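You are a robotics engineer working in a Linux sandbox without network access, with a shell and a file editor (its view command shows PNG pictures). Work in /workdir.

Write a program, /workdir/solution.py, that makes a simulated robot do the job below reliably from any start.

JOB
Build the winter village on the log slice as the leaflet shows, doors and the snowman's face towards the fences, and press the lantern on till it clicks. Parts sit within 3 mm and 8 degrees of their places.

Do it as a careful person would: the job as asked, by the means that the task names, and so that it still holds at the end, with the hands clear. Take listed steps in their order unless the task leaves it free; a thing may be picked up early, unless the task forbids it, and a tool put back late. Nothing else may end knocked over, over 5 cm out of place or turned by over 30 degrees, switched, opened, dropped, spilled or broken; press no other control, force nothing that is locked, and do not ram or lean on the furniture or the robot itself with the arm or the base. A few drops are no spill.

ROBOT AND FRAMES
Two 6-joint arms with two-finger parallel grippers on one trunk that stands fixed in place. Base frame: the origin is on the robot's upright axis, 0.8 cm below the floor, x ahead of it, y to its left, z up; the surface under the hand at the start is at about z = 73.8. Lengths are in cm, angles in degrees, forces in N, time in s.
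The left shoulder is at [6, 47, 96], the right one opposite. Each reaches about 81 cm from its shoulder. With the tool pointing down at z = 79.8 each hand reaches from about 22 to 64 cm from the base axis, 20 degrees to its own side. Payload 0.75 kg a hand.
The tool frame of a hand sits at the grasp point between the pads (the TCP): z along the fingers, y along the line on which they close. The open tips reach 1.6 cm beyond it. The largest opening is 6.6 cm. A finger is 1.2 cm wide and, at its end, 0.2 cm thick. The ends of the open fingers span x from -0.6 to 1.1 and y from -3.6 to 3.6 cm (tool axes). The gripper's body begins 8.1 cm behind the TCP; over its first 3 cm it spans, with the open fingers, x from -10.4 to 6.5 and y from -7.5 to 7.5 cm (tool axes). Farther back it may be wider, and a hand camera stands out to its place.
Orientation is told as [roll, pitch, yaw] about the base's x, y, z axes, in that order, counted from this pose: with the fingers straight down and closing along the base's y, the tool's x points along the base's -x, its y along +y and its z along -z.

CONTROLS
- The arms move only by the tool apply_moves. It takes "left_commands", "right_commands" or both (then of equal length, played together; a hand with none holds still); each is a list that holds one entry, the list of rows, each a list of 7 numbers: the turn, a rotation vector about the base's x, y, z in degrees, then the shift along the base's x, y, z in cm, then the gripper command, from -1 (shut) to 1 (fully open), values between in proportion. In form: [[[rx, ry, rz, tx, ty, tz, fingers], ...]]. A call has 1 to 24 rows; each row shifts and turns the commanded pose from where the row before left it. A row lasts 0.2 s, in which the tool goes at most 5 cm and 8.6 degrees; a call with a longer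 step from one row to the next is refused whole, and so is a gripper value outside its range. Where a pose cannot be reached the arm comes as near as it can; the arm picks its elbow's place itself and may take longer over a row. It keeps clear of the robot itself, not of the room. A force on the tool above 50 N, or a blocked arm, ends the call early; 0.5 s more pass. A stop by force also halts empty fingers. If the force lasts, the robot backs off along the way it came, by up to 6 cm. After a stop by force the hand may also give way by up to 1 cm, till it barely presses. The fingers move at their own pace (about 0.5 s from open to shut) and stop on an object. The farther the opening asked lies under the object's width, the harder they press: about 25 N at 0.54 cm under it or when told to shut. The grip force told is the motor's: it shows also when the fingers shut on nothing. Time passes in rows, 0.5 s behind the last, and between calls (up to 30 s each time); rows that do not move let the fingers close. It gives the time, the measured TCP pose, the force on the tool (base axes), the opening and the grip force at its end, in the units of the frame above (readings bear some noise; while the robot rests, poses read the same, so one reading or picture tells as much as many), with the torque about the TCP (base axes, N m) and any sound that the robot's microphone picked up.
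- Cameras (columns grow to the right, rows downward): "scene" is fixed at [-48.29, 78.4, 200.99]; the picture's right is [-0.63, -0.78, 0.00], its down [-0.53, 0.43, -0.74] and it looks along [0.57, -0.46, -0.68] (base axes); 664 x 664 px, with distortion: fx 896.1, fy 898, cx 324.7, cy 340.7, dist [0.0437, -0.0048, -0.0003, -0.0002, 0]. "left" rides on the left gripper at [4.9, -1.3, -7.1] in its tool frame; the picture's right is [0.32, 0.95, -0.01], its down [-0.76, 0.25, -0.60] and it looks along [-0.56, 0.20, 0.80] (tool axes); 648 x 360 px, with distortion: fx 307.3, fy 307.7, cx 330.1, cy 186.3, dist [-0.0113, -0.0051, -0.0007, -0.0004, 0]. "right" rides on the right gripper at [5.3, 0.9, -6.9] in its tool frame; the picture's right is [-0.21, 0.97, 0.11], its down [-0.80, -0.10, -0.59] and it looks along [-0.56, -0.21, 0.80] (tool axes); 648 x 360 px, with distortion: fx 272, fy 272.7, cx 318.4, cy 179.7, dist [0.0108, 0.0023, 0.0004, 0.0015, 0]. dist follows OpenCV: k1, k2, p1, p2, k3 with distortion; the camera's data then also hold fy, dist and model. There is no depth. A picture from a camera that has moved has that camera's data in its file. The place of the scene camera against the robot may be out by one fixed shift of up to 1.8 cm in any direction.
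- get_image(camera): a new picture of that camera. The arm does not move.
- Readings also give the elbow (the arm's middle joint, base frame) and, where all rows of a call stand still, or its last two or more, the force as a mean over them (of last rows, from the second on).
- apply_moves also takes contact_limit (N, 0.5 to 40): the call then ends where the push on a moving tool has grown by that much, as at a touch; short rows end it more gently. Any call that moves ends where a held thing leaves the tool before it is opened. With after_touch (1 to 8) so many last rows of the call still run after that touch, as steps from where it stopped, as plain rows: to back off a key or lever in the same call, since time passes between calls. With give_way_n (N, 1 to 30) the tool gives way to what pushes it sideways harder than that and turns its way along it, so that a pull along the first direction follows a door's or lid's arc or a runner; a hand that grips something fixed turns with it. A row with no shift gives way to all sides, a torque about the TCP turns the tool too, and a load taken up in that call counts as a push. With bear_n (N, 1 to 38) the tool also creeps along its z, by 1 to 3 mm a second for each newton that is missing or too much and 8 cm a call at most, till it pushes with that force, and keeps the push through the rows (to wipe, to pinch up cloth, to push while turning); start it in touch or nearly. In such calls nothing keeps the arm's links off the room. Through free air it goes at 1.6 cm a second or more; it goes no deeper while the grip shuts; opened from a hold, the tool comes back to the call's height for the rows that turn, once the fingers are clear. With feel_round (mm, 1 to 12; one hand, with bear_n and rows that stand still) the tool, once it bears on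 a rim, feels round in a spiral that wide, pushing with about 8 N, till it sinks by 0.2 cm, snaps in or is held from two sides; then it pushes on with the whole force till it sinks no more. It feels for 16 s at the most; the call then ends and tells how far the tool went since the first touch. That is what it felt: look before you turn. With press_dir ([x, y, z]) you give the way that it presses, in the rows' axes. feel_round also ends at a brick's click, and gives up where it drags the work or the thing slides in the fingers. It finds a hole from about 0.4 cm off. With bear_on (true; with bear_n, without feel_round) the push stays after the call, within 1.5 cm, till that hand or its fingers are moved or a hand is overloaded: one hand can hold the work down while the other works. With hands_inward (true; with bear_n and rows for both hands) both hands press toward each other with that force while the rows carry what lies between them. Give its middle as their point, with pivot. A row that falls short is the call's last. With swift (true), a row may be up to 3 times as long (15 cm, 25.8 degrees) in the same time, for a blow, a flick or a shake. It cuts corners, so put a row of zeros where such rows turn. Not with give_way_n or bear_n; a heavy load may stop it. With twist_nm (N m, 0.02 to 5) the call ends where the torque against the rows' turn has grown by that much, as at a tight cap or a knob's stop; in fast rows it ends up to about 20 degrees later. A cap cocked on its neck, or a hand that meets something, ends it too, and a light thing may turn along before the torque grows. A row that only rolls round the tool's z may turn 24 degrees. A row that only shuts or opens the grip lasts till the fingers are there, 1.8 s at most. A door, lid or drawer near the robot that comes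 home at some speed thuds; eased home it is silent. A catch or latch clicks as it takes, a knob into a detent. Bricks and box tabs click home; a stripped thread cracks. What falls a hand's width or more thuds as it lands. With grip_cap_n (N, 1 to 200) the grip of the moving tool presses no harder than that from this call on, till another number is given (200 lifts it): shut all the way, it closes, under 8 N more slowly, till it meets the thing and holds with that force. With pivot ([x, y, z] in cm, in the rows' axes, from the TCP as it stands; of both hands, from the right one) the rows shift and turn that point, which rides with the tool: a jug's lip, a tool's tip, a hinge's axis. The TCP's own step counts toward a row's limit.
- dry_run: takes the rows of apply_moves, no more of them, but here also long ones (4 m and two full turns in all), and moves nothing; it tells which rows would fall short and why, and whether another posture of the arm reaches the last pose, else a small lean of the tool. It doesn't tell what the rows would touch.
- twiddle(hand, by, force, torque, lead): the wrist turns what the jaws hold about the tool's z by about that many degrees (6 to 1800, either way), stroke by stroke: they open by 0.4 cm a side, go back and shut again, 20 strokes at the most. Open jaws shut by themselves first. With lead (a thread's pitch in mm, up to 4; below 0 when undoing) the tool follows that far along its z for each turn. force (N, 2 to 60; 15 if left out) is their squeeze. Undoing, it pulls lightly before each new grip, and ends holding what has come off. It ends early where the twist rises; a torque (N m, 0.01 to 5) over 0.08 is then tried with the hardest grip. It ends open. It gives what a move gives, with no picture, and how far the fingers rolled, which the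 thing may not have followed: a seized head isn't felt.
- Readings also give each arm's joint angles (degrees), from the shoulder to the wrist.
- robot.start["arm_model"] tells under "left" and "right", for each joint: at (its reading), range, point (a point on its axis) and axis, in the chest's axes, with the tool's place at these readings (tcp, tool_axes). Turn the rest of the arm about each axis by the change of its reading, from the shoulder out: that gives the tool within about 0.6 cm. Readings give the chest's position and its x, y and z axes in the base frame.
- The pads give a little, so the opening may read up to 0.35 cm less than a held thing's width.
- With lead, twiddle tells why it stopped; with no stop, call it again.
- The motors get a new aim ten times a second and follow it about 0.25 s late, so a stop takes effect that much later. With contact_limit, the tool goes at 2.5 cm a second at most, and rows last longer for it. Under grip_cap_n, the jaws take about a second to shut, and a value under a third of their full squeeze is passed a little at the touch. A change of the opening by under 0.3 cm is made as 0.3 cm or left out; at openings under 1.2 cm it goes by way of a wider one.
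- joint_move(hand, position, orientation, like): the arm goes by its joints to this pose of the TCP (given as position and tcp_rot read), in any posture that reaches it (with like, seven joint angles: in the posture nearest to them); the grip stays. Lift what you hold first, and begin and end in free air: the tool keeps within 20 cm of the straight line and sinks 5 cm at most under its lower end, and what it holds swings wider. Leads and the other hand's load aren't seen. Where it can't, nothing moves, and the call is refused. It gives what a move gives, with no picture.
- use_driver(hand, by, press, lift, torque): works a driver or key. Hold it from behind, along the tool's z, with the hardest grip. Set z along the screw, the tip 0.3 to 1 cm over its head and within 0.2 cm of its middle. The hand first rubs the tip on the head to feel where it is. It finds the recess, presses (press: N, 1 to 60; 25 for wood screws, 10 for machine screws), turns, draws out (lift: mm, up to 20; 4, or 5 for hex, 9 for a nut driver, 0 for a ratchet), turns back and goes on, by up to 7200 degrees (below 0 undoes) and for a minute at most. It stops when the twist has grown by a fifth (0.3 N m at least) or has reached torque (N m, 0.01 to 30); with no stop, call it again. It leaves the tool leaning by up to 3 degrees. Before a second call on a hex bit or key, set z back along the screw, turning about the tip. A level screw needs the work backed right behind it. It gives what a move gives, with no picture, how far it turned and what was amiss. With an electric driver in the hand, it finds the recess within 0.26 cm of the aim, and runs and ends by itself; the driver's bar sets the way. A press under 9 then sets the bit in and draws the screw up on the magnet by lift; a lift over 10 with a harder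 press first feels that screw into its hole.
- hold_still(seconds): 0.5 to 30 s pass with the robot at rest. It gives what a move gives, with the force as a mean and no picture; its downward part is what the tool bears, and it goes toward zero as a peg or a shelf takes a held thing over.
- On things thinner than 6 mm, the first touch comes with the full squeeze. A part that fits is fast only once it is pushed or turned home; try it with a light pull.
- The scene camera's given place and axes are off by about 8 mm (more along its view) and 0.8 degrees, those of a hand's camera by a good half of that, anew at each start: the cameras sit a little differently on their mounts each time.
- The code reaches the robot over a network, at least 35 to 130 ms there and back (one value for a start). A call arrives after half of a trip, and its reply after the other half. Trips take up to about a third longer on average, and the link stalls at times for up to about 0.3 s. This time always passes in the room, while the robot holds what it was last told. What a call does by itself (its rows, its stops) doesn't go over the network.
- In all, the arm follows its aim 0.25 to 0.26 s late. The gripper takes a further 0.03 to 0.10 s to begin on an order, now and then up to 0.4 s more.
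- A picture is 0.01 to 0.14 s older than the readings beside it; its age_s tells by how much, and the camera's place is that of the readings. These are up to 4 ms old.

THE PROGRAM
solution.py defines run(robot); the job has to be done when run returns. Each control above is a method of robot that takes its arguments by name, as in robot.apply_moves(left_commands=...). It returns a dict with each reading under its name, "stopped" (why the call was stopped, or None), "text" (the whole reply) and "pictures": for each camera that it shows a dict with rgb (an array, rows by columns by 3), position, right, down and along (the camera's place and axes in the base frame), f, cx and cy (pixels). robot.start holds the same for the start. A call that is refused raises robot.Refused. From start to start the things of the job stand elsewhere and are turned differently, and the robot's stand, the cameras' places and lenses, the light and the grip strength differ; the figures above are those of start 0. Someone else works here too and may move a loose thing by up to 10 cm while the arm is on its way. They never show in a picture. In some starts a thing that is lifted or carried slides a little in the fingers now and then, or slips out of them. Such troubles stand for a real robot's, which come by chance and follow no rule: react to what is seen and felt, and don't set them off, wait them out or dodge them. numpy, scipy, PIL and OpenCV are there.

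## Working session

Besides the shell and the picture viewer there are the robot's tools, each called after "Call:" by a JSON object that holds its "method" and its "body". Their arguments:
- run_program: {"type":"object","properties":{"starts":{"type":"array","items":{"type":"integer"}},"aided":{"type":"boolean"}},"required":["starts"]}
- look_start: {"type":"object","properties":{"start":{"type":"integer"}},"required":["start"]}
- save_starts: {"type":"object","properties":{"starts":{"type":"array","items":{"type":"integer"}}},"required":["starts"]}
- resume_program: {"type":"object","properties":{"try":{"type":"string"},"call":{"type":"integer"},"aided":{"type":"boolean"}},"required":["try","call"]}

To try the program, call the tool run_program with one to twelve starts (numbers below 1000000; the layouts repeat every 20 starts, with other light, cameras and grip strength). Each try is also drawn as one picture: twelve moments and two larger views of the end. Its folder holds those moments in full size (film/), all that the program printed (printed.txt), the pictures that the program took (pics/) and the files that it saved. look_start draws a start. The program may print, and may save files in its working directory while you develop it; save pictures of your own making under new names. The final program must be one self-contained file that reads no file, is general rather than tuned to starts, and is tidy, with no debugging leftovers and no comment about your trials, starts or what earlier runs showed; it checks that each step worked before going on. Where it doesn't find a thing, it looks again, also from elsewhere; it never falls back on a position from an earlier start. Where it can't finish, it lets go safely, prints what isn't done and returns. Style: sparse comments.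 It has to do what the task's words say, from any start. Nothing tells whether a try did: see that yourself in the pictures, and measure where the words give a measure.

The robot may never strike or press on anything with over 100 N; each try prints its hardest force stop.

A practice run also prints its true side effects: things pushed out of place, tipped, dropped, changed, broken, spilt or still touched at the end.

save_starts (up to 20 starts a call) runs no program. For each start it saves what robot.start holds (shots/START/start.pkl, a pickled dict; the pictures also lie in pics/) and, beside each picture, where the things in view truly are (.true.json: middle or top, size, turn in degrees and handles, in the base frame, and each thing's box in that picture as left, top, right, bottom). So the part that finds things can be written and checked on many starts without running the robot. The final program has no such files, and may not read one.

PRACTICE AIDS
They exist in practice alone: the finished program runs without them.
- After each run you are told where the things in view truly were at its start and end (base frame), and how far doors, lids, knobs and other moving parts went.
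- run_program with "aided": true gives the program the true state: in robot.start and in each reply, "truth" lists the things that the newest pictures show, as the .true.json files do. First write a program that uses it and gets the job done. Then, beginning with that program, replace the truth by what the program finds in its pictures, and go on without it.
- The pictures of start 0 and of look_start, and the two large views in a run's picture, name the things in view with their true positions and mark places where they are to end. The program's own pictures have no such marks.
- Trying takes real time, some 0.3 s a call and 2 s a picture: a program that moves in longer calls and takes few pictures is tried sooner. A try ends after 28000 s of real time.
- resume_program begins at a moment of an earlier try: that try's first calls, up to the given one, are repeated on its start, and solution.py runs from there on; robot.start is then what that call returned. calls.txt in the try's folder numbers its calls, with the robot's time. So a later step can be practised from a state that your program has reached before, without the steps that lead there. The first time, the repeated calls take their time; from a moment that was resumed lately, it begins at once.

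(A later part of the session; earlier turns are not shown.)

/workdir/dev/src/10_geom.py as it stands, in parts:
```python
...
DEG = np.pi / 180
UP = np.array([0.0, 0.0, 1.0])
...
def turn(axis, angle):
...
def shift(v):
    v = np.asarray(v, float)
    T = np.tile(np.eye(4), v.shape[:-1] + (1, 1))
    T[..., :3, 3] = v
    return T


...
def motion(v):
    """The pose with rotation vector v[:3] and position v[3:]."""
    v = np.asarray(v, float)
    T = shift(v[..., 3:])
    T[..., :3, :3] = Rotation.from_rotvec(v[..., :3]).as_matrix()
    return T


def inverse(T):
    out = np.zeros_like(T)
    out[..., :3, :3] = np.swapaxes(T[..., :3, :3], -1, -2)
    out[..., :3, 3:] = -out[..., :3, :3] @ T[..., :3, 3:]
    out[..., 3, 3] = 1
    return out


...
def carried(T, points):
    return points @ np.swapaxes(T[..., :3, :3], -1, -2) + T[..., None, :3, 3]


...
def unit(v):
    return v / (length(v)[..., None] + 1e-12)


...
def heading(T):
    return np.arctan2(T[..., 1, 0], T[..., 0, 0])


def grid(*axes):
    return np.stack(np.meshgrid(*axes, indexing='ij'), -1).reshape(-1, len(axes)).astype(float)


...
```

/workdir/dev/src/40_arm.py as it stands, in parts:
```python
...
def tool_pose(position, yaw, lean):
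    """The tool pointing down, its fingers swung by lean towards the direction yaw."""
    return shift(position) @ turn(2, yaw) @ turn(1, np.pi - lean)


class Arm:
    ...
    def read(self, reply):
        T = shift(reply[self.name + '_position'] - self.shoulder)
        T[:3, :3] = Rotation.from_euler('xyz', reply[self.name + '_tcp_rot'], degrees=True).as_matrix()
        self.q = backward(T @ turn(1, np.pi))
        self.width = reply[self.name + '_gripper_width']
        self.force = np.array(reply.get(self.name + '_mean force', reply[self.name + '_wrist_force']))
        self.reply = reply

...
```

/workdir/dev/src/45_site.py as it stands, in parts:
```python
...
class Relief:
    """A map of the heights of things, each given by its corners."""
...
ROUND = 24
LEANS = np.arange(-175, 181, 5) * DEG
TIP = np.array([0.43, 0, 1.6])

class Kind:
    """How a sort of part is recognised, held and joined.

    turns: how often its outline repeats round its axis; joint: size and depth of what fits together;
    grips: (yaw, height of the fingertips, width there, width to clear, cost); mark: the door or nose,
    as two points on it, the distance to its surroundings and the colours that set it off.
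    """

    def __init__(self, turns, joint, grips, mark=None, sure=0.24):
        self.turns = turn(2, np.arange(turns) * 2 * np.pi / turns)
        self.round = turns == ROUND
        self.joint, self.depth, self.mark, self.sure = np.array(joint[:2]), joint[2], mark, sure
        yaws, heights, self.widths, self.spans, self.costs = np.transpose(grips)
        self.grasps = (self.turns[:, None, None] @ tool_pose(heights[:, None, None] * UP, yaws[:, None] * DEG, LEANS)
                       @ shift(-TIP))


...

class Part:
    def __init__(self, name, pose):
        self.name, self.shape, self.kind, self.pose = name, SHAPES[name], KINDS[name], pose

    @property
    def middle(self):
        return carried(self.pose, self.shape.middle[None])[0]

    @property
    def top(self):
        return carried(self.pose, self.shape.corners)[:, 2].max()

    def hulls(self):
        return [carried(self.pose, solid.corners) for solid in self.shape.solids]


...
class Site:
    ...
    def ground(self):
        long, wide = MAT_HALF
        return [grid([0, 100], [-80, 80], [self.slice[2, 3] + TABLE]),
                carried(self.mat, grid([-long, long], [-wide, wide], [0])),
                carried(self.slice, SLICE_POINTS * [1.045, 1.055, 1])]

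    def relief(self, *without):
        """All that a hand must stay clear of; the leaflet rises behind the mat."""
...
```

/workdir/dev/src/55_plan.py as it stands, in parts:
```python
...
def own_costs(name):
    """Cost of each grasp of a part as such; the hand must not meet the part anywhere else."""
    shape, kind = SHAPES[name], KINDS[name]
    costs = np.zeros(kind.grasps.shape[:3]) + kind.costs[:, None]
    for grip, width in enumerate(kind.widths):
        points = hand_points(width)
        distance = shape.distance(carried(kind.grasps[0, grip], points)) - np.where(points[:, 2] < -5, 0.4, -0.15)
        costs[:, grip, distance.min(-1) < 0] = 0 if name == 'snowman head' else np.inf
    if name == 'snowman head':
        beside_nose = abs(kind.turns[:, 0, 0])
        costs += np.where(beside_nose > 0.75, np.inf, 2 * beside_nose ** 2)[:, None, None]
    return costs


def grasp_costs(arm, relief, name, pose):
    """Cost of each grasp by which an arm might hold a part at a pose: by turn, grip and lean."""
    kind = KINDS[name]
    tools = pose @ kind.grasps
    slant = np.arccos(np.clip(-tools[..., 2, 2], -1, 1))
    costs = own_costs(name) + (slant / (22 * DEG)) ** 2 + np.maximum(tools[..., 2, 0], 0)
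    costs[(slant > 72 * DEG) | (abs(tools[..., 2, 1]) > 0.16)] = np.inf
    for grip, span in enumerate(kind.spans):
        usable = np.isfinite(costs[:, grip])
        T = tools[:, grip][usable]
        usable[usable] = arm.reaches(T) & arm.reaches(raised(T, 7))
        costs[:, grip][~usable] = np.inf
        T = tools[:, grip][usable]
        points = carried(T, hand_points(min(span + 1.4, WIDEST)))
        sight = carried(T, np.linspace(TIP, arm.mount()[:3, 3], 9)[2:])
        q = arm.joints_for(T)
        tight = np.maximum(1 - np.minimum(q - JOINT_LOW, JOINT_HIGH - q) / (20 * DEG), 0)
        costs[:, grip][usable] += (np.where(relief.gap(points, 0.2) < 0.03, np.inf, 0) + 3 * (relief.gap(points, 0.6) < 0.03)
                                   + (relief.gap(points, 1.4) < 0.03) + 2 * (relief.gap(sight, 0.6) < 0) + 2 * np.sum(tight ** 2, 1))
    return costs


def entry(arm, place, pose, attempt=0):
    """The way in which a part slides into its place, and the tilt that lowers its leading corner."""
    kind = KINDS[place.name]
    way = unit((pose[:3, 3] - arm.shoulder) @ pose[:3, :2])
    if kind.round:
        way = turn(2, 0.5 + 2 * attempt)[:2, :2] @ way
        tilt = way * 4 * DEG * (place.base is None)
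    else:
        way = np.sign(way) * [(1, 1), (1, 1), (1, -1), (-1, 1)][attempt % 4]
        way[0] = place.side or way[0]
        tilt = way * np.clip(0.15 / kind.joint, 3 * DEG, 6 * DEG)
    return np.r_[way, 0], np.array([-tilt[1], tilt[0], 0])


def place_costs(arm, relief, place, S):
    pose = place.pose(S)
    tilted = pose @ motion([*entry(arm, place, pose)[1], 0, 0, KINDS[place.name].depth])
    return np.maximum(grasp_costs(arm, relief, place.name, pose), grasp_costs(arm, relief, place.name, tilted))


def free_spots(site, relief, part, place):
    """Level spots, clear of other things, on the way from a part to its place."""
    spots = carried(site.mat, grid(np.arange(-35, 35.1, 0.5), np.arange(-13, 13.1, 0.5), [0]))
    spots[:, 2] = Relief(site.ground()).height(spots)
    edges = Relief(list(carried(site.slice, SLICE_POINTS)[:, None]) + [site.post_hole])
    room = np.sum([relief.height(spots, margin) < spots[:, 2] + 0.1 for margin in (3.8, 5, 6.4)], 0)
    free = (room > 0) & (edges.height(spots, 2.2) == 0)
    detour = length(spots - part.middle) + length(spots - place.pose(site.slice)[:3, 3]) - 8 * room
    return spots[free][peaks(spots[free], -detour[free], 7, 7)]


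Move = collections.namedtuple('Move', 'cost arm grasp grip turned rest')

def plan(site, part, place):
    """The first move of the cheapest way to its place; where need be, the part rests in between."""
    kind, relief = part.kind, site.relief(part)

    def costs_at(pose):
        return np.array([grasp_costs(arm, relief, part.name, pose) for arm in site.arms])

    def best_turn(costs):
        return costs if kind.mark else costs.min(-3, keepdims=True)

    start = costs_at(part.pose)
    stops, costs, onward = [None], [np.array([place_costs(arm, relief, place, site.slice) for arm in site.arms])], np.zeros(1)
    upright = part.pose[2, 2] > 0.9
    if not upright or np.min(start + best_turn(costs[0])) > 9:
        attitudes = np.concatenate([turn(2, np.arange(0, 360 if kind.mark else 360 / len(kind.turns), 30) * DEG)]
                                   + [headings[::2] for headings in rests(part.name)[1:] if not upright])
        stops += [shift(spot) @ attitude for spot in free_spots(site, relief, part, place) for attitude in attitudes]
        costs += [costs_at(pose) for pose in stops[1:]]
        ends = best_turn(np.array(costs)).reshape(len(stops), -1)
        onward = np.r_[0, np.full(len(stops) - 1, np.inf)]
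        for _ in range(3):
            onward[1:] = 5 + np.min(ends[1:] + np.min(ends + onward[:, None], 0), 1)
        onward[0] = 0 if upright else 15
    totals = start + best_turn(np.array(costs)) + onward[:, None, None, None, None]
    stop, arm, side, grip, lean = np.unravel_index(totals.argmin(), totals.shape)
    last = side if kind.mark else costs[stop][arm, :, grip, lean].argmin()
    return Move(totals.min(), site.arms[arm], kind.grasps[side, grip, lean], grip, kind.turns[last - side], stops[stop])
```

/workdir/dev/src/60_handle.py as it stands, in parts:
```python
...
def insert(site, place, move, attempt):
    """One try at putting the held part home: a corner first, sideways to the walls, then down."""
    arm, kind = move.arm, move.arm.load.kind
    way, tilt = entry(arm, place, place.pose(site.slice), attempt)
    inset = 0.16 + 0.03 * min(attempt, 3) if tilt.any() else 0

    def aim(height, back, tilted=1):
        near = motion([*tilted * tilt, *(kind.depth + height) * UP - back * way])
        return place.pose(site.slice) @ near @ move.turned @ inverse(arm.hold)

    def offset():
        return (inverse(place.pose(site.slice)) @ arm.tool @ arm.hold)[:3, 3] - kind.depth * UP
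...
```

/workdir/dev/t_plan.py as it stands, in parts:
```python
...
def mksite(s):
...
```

```bash
cd /workdir && python3 - <<'E'
s=open('dev/src/45_site.py').read()
a=s.index('class Kind:'); b=s.index('class Part:')
s=s[:a]+'''def grip(height, width, yaw=0, bite=0.0, span=0.0, cost=0.0):
    """A hold at a height on a part's axis; the fingertips reach bite beyond it and must clear span."""
    grasps = tool_pose(height * UP, yaw * DEG, LEANS) @ shift(bite * UP - TIP)
    return grasps, width, max(span, width), cost


class Kind:
    """How a sort of part is recognised, held and joined.

    turns: how often its outline repeats round its axis; joint: size and depth of what fits together;
    mark: two points on the door or nose, the distance to its surroundings, the colours that set it off.
    """

    def __init__(self, turns, joint, *grips, mark=None, sure=0.24):
        self.turns = turn(2, np.arange(turns) * 2 * np.pi / turns)
        self.round = turns == ROUND
        self.joint, self.depth, self.mark, self.sure = np.array(joint[:2]), joint[2], mark, sure
        grasps, self.widths, self.spans, self.costs = map(np.array, zip(*grips))
        self.grasps = self.turns[:, None, None] @ grasps


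def door(x, y):
    return [x, y, .9], [x, y, 1.7], .85, [-1, 0, 0]


NOSE = [0, -1.35, 1.45], [0, -1.7, 1.45], .55, [1, 0, -1]
KINDS = {
    'cottage': Kind(2, (4.2, 3.2, .8), grip(2.3, 3.2), grip(2.3, 4.2, 90, cost=.3), mark=door(.82, -1.62)),
    'blue roof': Kind(2, (3, 1.6, .7), grip(.55, 4.4, bite=.15), grip(.9, 5.6, 90)),
    'brown roof': Kind(2, (2.2, 1.2, .7), grip(.55, 4, bite=.15, cost=1.5), grip(.9, 4.8, 90)),
    'spire': Kind(ROUND, (1, 1, .7), grip(.65, 2.9, bite=.2)),
    'tower': Kind(4, (2.8, 2.8, .8), grip(4, 2.8), grip(6.3, 2.8, cost=1), mark=door(0, -1.42)),
    'church': Kind(2, (5, 3.6, .8), grip(2.5, 3.6), grip(2.5, 5, 90, cost=.5), mark=door(0, -1.82)),
    'snowman body': Kind(ROUND, (2.6, 2.6, .8), grip(2.37, 3.4, bite=.7)),
    'snowman head': Kind(ROUND, (.8, .8, .7), grip(1.4, 2.4, bite=.6), mark=NOSE),
    'fence': Kind(2, (5.6, 1.4, .8), grip(3, .6, bite=.6, span=1.4), grip(3, 5.6, 90, bite=.3, cost=2)),
    'spruce': Kind(ROUND, (2.4, 2.4, .8), grip(1.6, 2.45, span=3.1), grip(2.95, 2.65, bite=.9, span=3.1, cost=1), sure=.14),
    'fir': Kind(ROUND, (3, 3, .8), grip(3.2, 3.55, bite=1, span=4), sure=.14),
    'lamp post': Kind(ROUND, (2.1, 2.1, .8), grip(2.6, 1.2, span=1.6), grip(4, 1.2, span=1.6, cost=1), sure=.17),
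    'lantern': Kind(ROUND, (.6, .6, .78), grip(.85, 1.6, bite=.25, span=1.9)),
    'hat': Kind(ROUND, (.6, .6, .59), grip(1.05, 1.6, bite=.25, span=1.8)),
}


'''+s[b:]
open('dev/src/45_site.py','w').write(s)
s=open('dev/src/55_plan.py').read()
a=s.index('def entry('); b=s.index('def free_spots')
s=s[:a]+'''def entries(arm, place, pose):
    """The ways in which a part may slide into its place, each with the tilt that lowers its leading corner."""
    kind = KINDS[place.name]
    outward = unit((pose[:3, 3] - arm.shoulder) @ pose[:3, :2])
    if kind.round:
        ways = turn(2, np.array([30, -60, 120, -150]) * DEG)[:, :2, :2] @ outward
        tilts = ways * 4 * DEG * (place.base is None)
    else:
        ways = grid([place.side] if place.side else [-1, 1], [-1, 1])
        ways = ways[np.argsort(-ways @ outward)]
        tilts = ways * np.clip(0.15 / kind.joint, 3 * DEG, 6 * DEG)
    return [(np.r_[way, 0], np.r_[-tilt[1], tilt[0], 0]) for way, tilt in zip(ways, tilts)]


def entry_costs(arm, relief, place, S):
    """Cost of each grasp for each of the entries."""
    pose, depth = place.pose(S), KINDS[place.name].depth
    tilted = [grasp_costs(arm, relief, place.name, pose @ motion([*tilt, 0, 0, depth])) + 0.7 * rank
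              for rank, (_, tilt) in enumerate(entries(arm, place, pose))]
    return (grasp_costs(arm, relief, place.name, pose) + tilted) / 2


'''+s[b:]
s=s.replace("'cost arm grasp grip turned rest'","'cost arm grasp grip turned rest entries'")
s=s.replace('''    stops, costs, onward = [None], [np.array([place_costs(arm, relief, place, site.slice) for arm in site.arms])], np.zeros(1)
''','''    by_entry = np.array([entry_costs(arm, relief, place, site.slice) for arm in site.arms])
    stops, costs, onward = [None], [by_entry.min(1)], np.zeros(1)
''')
s=s.replace('''    return Move(totals.min(), site.arms[arm], kind.grasps[side, grip, lean], grip, kind.turns[last - side], stops[stop])
''','''    ways, ranks = entries(site.arms[arm], place, place.pose(site.slice)), by_entry[arm, :, last, grip, lean]
    ways = [ways[index] for index in np.argsort(ranks) if ranks[index] < ranks.min() + 4]
    return Move(totals.min(), site.arms[arm], kind.grasps[side, grip, lean], grip, kind.turns[last - side], stops[stop], ways)
''')
s=s.replace("for grip, width in enumerate","for hold, width in enumerate").replace("kind.grasps[0, grip]","kind.grasps[0, hold]").replace("costs[:, grip, distance","costs[:, hold, distance")
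s=s.replace("for grip, span in","for hold, span in").replace("[:, grip]","[:, hold]").replace("side, grip, lean","side, hold, lean").replace(":, grip, lean]",":, hold, lean]").replace("last, grip, lean","last, hold, lean").replace("lean], grip, kind","lean], hold, kind")
open('dev/src/55_plan.py','w').write(s)
s=open('dev/src/60_handle.py').read()
s=s.replace("entry(arm, place, place.pose(site.slice), attempt)","move.entries[attempt // 2 % len(move.entries)]")
open('dev/src/60_handle.py','w').write(s)
E
cat > dev/t_plan2.py <<'E'
__name__='x'; exec(open('dev/t_plan.py').read())
for n in KINDS: c=own_costs(n)[0]; print(n,[ (int(round(LEANS[np.isfinite(r)].min()/DEG)),int(round(LEANS[np.isfinite(r)].max()/DEG)),int(np.isinf(r).sum())) for r in c if np.isfinite(r).any()],end='; ')
for s in (7,9):
    site=mksite(s); part=[p for p in site.parts if p.name=='cottage'][0]; rl=site.relief(part); print('\n',site.arms[0].shoulder,part.pose[:3,3],heading(part.pose)/DEG)
    for a in site.arms:
        for r in (rl,Relief(site.ground())):
            c=grasp_costs(a,r,'cottage',part.pose); print(a.name,c.min(),LEANS[np.isfinite(c).any((0,1))]/DEG,end=' ')
        print('place',entry_costs(a,rl,site.places[2],site.slice).min())
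    print(carried(inverse(site.slice),free_spots(site,rl,part,site.places[2])).T)
E
python3 dev/t_plan2.py;  python3 dev/t_plan.py $(seq 0 19) | grep -o -E '^[0-9]+ |[a-z]+:[^ ]*=(inf|[0-9][0-9])' | tr '\n' ' '
```

```text
cottage [(-175, 180, 0), (-175, 180, 0)]; blue roof [(-175, 180, 0), (-175, 180, 0)]; brown roof [(-175, 180, 0), (-175, 180, 0)]; spire [(-175, 180, 0)]; tower [(-175, 180, 0), (-175, 180, 0)]; church [(-175, 180, 0), (-175, 180, 0)]; snowman body [(-175, 180, 0)]; snowman head []; fence [(-175, 180, 0), (-175, 180, 0)]; spruce [(-175, 180, 0), (-175, 180, 0)]; fir [(-175, 180, 0)]; lamp post [(-125, 130, 20), (-175, 180, 4)]; lantern [(-175, 180, 0)]; hat [(-175, 180, 0)]; 
 [ 6. 47. 96.] [63.5 -6.  73.9] 45.0
left inf [] left inf [] place 1.1868362465770286
right inf [] right 4.2622828512442865 [-45. -40. -35.  35.  40.  45.] place 1.7139821628872036
[[11.44 14.11  4.71 12.82  5.81 -2.3   6.69]
 [ 4.74 15.38  2.81 -3.71 -4.68  1.84 15.86]
 [ 0.   -2.4   0.    0.    0.    0.   -2.4 ]]

 [ 6.   47.   95.99] [61.2 -1.  73.9] -159.0
left inf [] left inf [] place 0.5407294590968488
right inf [] right 5.821703647715483 [-45. -40.  45.  50.  55.  60.] place 4.678228835649721
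[[11.96 12.69  5.41 20.49  1.35 -1.66 27.41]
 [ 4.58 -3.63  1.57  7.28 -4.87  1.68  6.19]
 [ 0.    0.    0.   -2.4   0.    0.   -2.4 ]]
0  1  fir:R0/-40=11 2  3  spire:R0/25*=11 4  eroof:L0/-5=inf 5  eroof:L0/-25*=17 6  7  ottage:L0/-5=inf fir:R0/-40=14 8  9  ottage:L0/-5=inf nroof:R1/-15*=16 fir:L0/-5=inf 10  ottage:R1/20*=10 fir:L0/-5=inf 11  12  13  spruce:L0/0*=14 14  church:L0/-5*=20 tower:R0/5*=19 nroof:R0/10*=12 eroof:L0/-5=inf fir:L0/-5=inf 15  church:L0/15*=14 tower:R1/-5*=12 eroof:L0/0*=15 spruce:L0/-40=11 16  ottage:R1/20*=12 fir:R0/-35=10 17  18  ottage:R1/15*=10 fir:L0/-5=inf 19  church:L0/10*=11 eroof:L0/10*=21 
```

```bash
cd /workdir && wc dev/src/*.py dev/rec.py && cat dev/src/10_geom.py dev/src/20_shapes.py dev/src/25_parts.py
```

```text
  104   409  2756 dev/src/10_geom.py
   87   523  4552 dev/src/20_shapes.py
   62   488  3662 dev/src/25_parts.py
  243  1575 12360 dev/src/30_vision.py
  156  1001  7925 dev/src/35_find.py
  180  1070  8686 dev/src/40_arm.py
  282  1645 13793 dev/src/45_site.py
  162   965  7597 dev/src/50_survey.py
  107   736  5780 dev/src/55_plan.py
  203  1120  9208 dev/src/60_handle.py
   33   182  1441 dev/rec.py
 1619  9714 77760 total
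"""Builds the winter village on the log slice.

The arms are calibrated against the slice, every part is found by fitting its shape to the hand
cameras' pictures, and each step of the leaflet is checked before the next one begins.
Lengths are in cm and angles in radians; poses are 4 x 4 matrices in the base frame.
"""
import collections
import copy
import functools
import itertools

import cv2
import numpy as np
from scipy.spatial import ConvexHull
from scipy.spatial.transform import Rotation

DEG = np.pi / 180
UP = np.array([0.0, 0.0, 1.0])


class Unfinished(Exception):
    """The job cannot go on."""


# ---------------------------------------------------------------- geometry

def turn(axis, angle):
    angle = np.asarray(angle, float)
    i, j = (axis + 1) % 3, (axis + 2) % 3
    T = np.tile(np.eye(4), angle.shape + (1, 1))
    T[..., i, i] = T[..., j, j] = np.cos(angle)
    T[..., j, i] = np.sin(angle)
    T[..., i, j] = -T[..., j, i]
    return T


def shift(v):
    v = np.asarray(v, float)
    T = np.tile(np.eye(4), v.shape[:-1] + (1, 1))
    T[..., :3, 3] = v
    return T


def raised(T, height):
    return shift(height * UP) @ T


def motion(v):
    """The pose with rotation vector v[:3] and position v[3:]."""
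    v = np.asarray(v, float)
    T = shift(v[..., 3:])
    T[..., :3, :3] = Rotation.from_rotvec(v[..., :3]).as_matrix()
    return T


def inverse(T):
    out = np.zeros_like(T)
    out[..., :3, :3] = np.swapaxes(T[..., :3, :3], -1, -2)
    out[..., :3, 3:] = -out[..., :3, :3] @ T[..., :3, 3:]
    out[..., 3, 3] = 1
    return out


def nudged(T, v):
    """T turned about its own origin by v[:3] and shifted by v[3:], in the outer axes."""
    out = motion(v)
    out[..., :3, :3] = out[..., :3, :3] @ T[..., :3, :3]
    out[..., :3, 3] += T[..., :3, 3]
    return out


def change(A, B):
    """The v for which nudged(A, v) is B."""
    R = B[..., :3, :3] @ np.swapaxes(A[..., :3, :3], -1, -2)
    return np.concatenate([Rotation.from_matrix(R).as_rotvec(), B[..., :3, 3] - A[..., :3, 3]], -1)


def carried(T, points):
    return points @ np.swapaxes(T[..., :3, :3], -1, -2) + T[..., None, :3, 3]


def length(v):
    return np.sqrt(np.sum(np.square(v), -1))


def unit(v):
    return v / (length(v)[..., None] + 1e-12)


def wrap(angle, period=2 * np.pi):
    return (angle + period / 2) % period - period / 2


def heading(T):
    return np.arctan2(T[..., 1, 0], T[..., 0, 0])


def grid(*axes):
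    return np.stack(np.meshgrid(*axes, indexing='ij'), -1).reshape(-1, len(axes)).astype(float)


def firmness(tilt, yaw, across, height):
    """Information matrix of a pose from its spreads in degrees and cm."""
    return np.diag(np.array([tilt * DEG, tilt * DEG, yaw * DEG, across, across, height]) ** -2.0)


# ---------------------------------------------------------------- shapes

class Solid:
    """A convex piece of one colour."""

    def __init__(self, paint, corners):
        corners = np.array(corners, float)
        hull = ConvexHull(corners)
        self.paint, self.corners, self.triangles = paint, corners[hull.vertices], corners[hull.simplices]
        self.normals = hull.equations[:, :3]
        self.planes = np.unique(hull.equations.round(5), axis=0)
        face, slot = np.nonzero(hull.neighbors > np.arange(len(hull.neighbors))[:, None])
        sides = hull.equations[np.c_[face, hull.neighbors[face, slot]]]
        bent = np.sum(sides[:, 0, :3] * sides[:, 1, :3], 1) < 0.9995
        self.sides = sides[bent]
        self.ends = corners[hull.simplices[face[:, None], (slot[:, None] + [1, 2]) % 3]][bent]


def box(paint, long, wide, low, high, x=0.0, y=0.0):
    return Solid(paint, grid([x - long / 2, x + long / 2], [y - wide / 2, y + wide / 2], [low, high]))


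def lathe(paint, *profile, sides=28):
    """A round solid from (diameter, height) pairs."""
    angles = np.arange(sides) * 2 * np.pi / sides
    return Solid(paint, [[.502 * d * np.cos(a), .502 * d * np.sin(a), z] for d, z in profile for a in angles])


def globe(paint, across, middle, low, high, sides=28):
    """A ball, cut off at two heights."""
    angles = np.linspace(*np.arcsin(np.clip(np.subtract([low, high], middle) * 2 / across, -.99, .99)), sides // 3 + 2)
    return lathe(paint, *zip(1.003 * across * np.cos(angles), middle + across / 2 * np.sin(angles)), sides=sides)


class Shape:
    """A union of solids."""

    def __init__(self, *solids):
        self.solids = solids
        self.corners, self.planes, self.sides, self.ends = (
            np.concatenate([getattr(solid, name) for solid in solids]) for name in ('corners', 'planes', 'sides', 'ends'))
        self.firsts = np.cumsum([0] + [len(solid.planes) for solid in solids[:-1]])
        self.sharp = np.sum(self.sides[:, 0, :3] * self.sides[:, 1, :3], 1) < 0.6
        self.low, self.high = self.corners.min(0), self.corners.max(0)
        self.middle = self.high[2] / 2 * UP
        self.skin, self.normals, self.paints = self.surface(1500)

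    def surface(self, count):
        """Points scattered over the surface, with their normals and paints."""
        triangles = np.concatenate([solid.triangles for solid in self.solids])
        normals = np.concatenate([solid.normals for solid in self.solids])
        paints = np.concatenate([[solid.paint] * len(solid.normals) for solid in self.solids])
        areas = length(np.cross(triangles[:, 1] - triangles[:, 0], triangles[:, 2] - triangles[:, 0]))
        random = np.random.default_rng(0)
        index = random.choice(len(areas), count, p=areas / areas.sum())
        points = np.einsum('nk,nkj->nj', random.dirichlet(np.ones(3), count), triangles[index])
        outer = self.distance(points) > -0.002
        return points[outer], normals[index][outer], paints[index][outer]

    def distance(self, points):
        """Roughly how far points lie outside."""
        return np.maximum.reduceat(points @ self.planes[:, :3].T + self.planes[:, 3], self.firsts, -1).min(-1)

    def hides(self, eye, points, skin=0.015):
        start = self.planes @ np.r_[eye, 1] + skin
        slope = (points - eye) @ self.planes[:, :3].T + 1e-12
        share = -start / slope
        enter = np.maximum.reduceat(np.where(slope < 0, share, 0), self.firsts, 1)
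        leave = np.minimum.reduceat(np.where(slope > 0, share, 1), self.firsts, 1)
        return np.any(enter < np.minimum(leave, 1), 1)

    def edges(self, view, T, creases=True):
        """Points spread over the edges in view, with their directions and the outward sides."""
        eye = carried(inverse(T), view.pose[None, :3, 3])[0]
        front = self.sides @ np.r_[eye, 1] > 0
        chosen = (front[:, 0] != front[:, 1]) | (self.sharp & front[:, 0] & creases)
        ends, outward = self.ends[chosen], self.sides[chosen, :, :3].sum(1)
        pixels = np.clip(view.pixels(carried(T, ends)), -200, 900)
        run = np.r_[0, np.cumsum(length(pixels[:, 1] - pixels[:, 0]) + 1e-6)]
        at = np.interp(np.arange(1, run[-1], max(2, run[-1] / 300)), run, np.arange(len(run)))
        index = at.astype(int)
        along = ends[index, 1] - ends[index, 0]
        points = ends[index, 0] + (at - index)[:, None] * along
        seen = ~self.hides(eye, points)
        return carried(T, points[seen]), unit(along[seen]) @ T[:3, :3].T, outward[index][seen] @ T[:3, :3].T


# ---------------------------------------------------------------- the kit

def house(paint, long, wide, high, tenon, door, windows):
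    """Door and windows are (wall, place along it, width, bottom, top); wall 0 faces -y."""
    solids = [box(paint, long, wide, 0, high), tenon]
    for colour, (wall, x, across, low, top) in [('door', door)] + [('window', window) for window in windows]:
        pane = box(colour, across, 0.1, low, top, x, 0.045 - (long if wall % 2 else wide) / 2)
        solids.append(Solid(colour, carried(turn(2, wall * np.pi / 2), pane.corners)))
    return Shape(*solids)


def gable(paint, long, *profile):
    return Solid(paint, [[x * long / 2, y * wide / 2, z] for wide, z in profile for x in (-1, 1) for y in (-1, 1)])


def roof(paint, long, wide):
    return Shape(gable(paint, long, (wide, 0), (wide, .9), (.36 * wide, 2.25)),
                 gable('white', long + .11, (.38 * wide, 2.25), (.02, 3.05)))


def tree(paint, foot, crown, low, high):
    return Shape(lathe('wood', (foot - .16, 0), (foot, .1), (foot, 2.55)), lathe(paint, (crown, low), (.15 * crown, high)))


def picket(x):
    return Solid('white', carried(shift([x, 0, 0]) @ turn(2, np.pi / 2), gable('white', .6, (.84, .9), (.84, 3.8), (0, 4.3)).corners))


def face():
    nose = lathe('carrot', (.44, 1.1), (.08, 2.0), sides=8).corners
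    eye = globe('black', .24, 0, -1, 1, sides=8).corners
    return [Solid('carrot', carried(shift(1.45 * UP) @ turn(0, np.pi / 2), nose)),
            Solid('black', eye + [-.42, -1.08, 1.85]), Solid('black', eye + [.42, -1.08, 1.85])]


SHAPES = {
    'fence': Shape(box('white', 5.6, 1.4, 0, 1), box('white', 5.6, .56, 2.7, 3.3), *map(picket, (-2.31, -.77, .77, 2.31))),
    'cottage': house('red', 4.19, 3.19, 3.8, box('wood', 2.18, 1.18, 3.7, 4.5), (0, .82, 1.05, .68, 2.8),
                     [(wall, x, .78, 1.82, 3.08) for wall, x in ((0, -1.23), (1, 0), (2, -1.23), (2, 1.23), (3, 0))]),
    'church': house('white', 4.99, 3.59, 4.4, box('wood', 2.95, 1.57, 4.3, 5.1), (0, 0, 1.1, .65, 2.85),
                    [(wall, x, .95, 2, 3.55) for wall in (0, 2) for x in (-1.47, 1.47)]
                    + [(wall, 0, 1.05, 2.15, 3.65) for wall in (1, 3)]),
    'tower': house('white', 2.8, 2.8, 8.5, lathe('wood', (1, 8.4), (1, 9.2)), (0, 0, 1.1, .62, 2.7),
                   [(wall, 0, 1.05, 6.25, 7.8) for wall in range(4)]),
    'spire': Shape(lathe('blue', (2.88, 0), (2.88, 1.1), (.28, 4.52)), globe('yellow', .54, 4.7, 4.4, 5, sides=8)),
    'brown roof': roof('brown', 4.8, 4),
    'blue roof': roof('blue', 5.6, 4.4),
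    'snowman body': Shape(lathe('white', (2.45, 0), (2.59, .1), (2.59, 1.6)), globe('white', 3.5, 2.37, 1.1, 4),
                          lathe('wood', (.8, 3.9), (.8, 4.6), (.65, 4.7))),
    'snowman head': Shape(lathe('red', (2, 0), (2.18, .1), (2.18, .42), (2, .52)), globe('white', 2.5, 1.4, .4, 2.48),
                          lathe('white', (2, .4), (2, .8)), lathe('wood', (.6, 2.4), (.6, 2.97), (.45, 3.07)), *face()),
    'hat': Shape(lathe('black', (2.3, 0), (2.41, .07), (2.41, .16), (2.3, .22)), lathe('red', (1.63, .1), (1.63, .6)),
                 lathe('black', (1.56, .2), (1.63, 1.78))),
    'lamp post': Shape(lathe('black', (1.96, 0), (2.11, .1), (2.11, 1.2), (1.2, 1.6)), lathe('black', (1.2, 1), (1.2, 5.82)),
                       lathe('black', (.6, 5.7), (.6, 6.5), (.4, 6.6))),
    'lantern': Shape(lathe('black', (1.45, 0), (1.6, .08), (1.6, .2)), lathe('yellow', (1.57, .1), (1.57, 1.73)),
                     lathe('black', (1.82, 1.72), (.2, 2.52))),
    'spruce': tree('teal', 2.42, 2.85, 3.05, 6.8),
    'fir': tree('fir', 3.02, 3.8, 3.35, 8.85),
}
```

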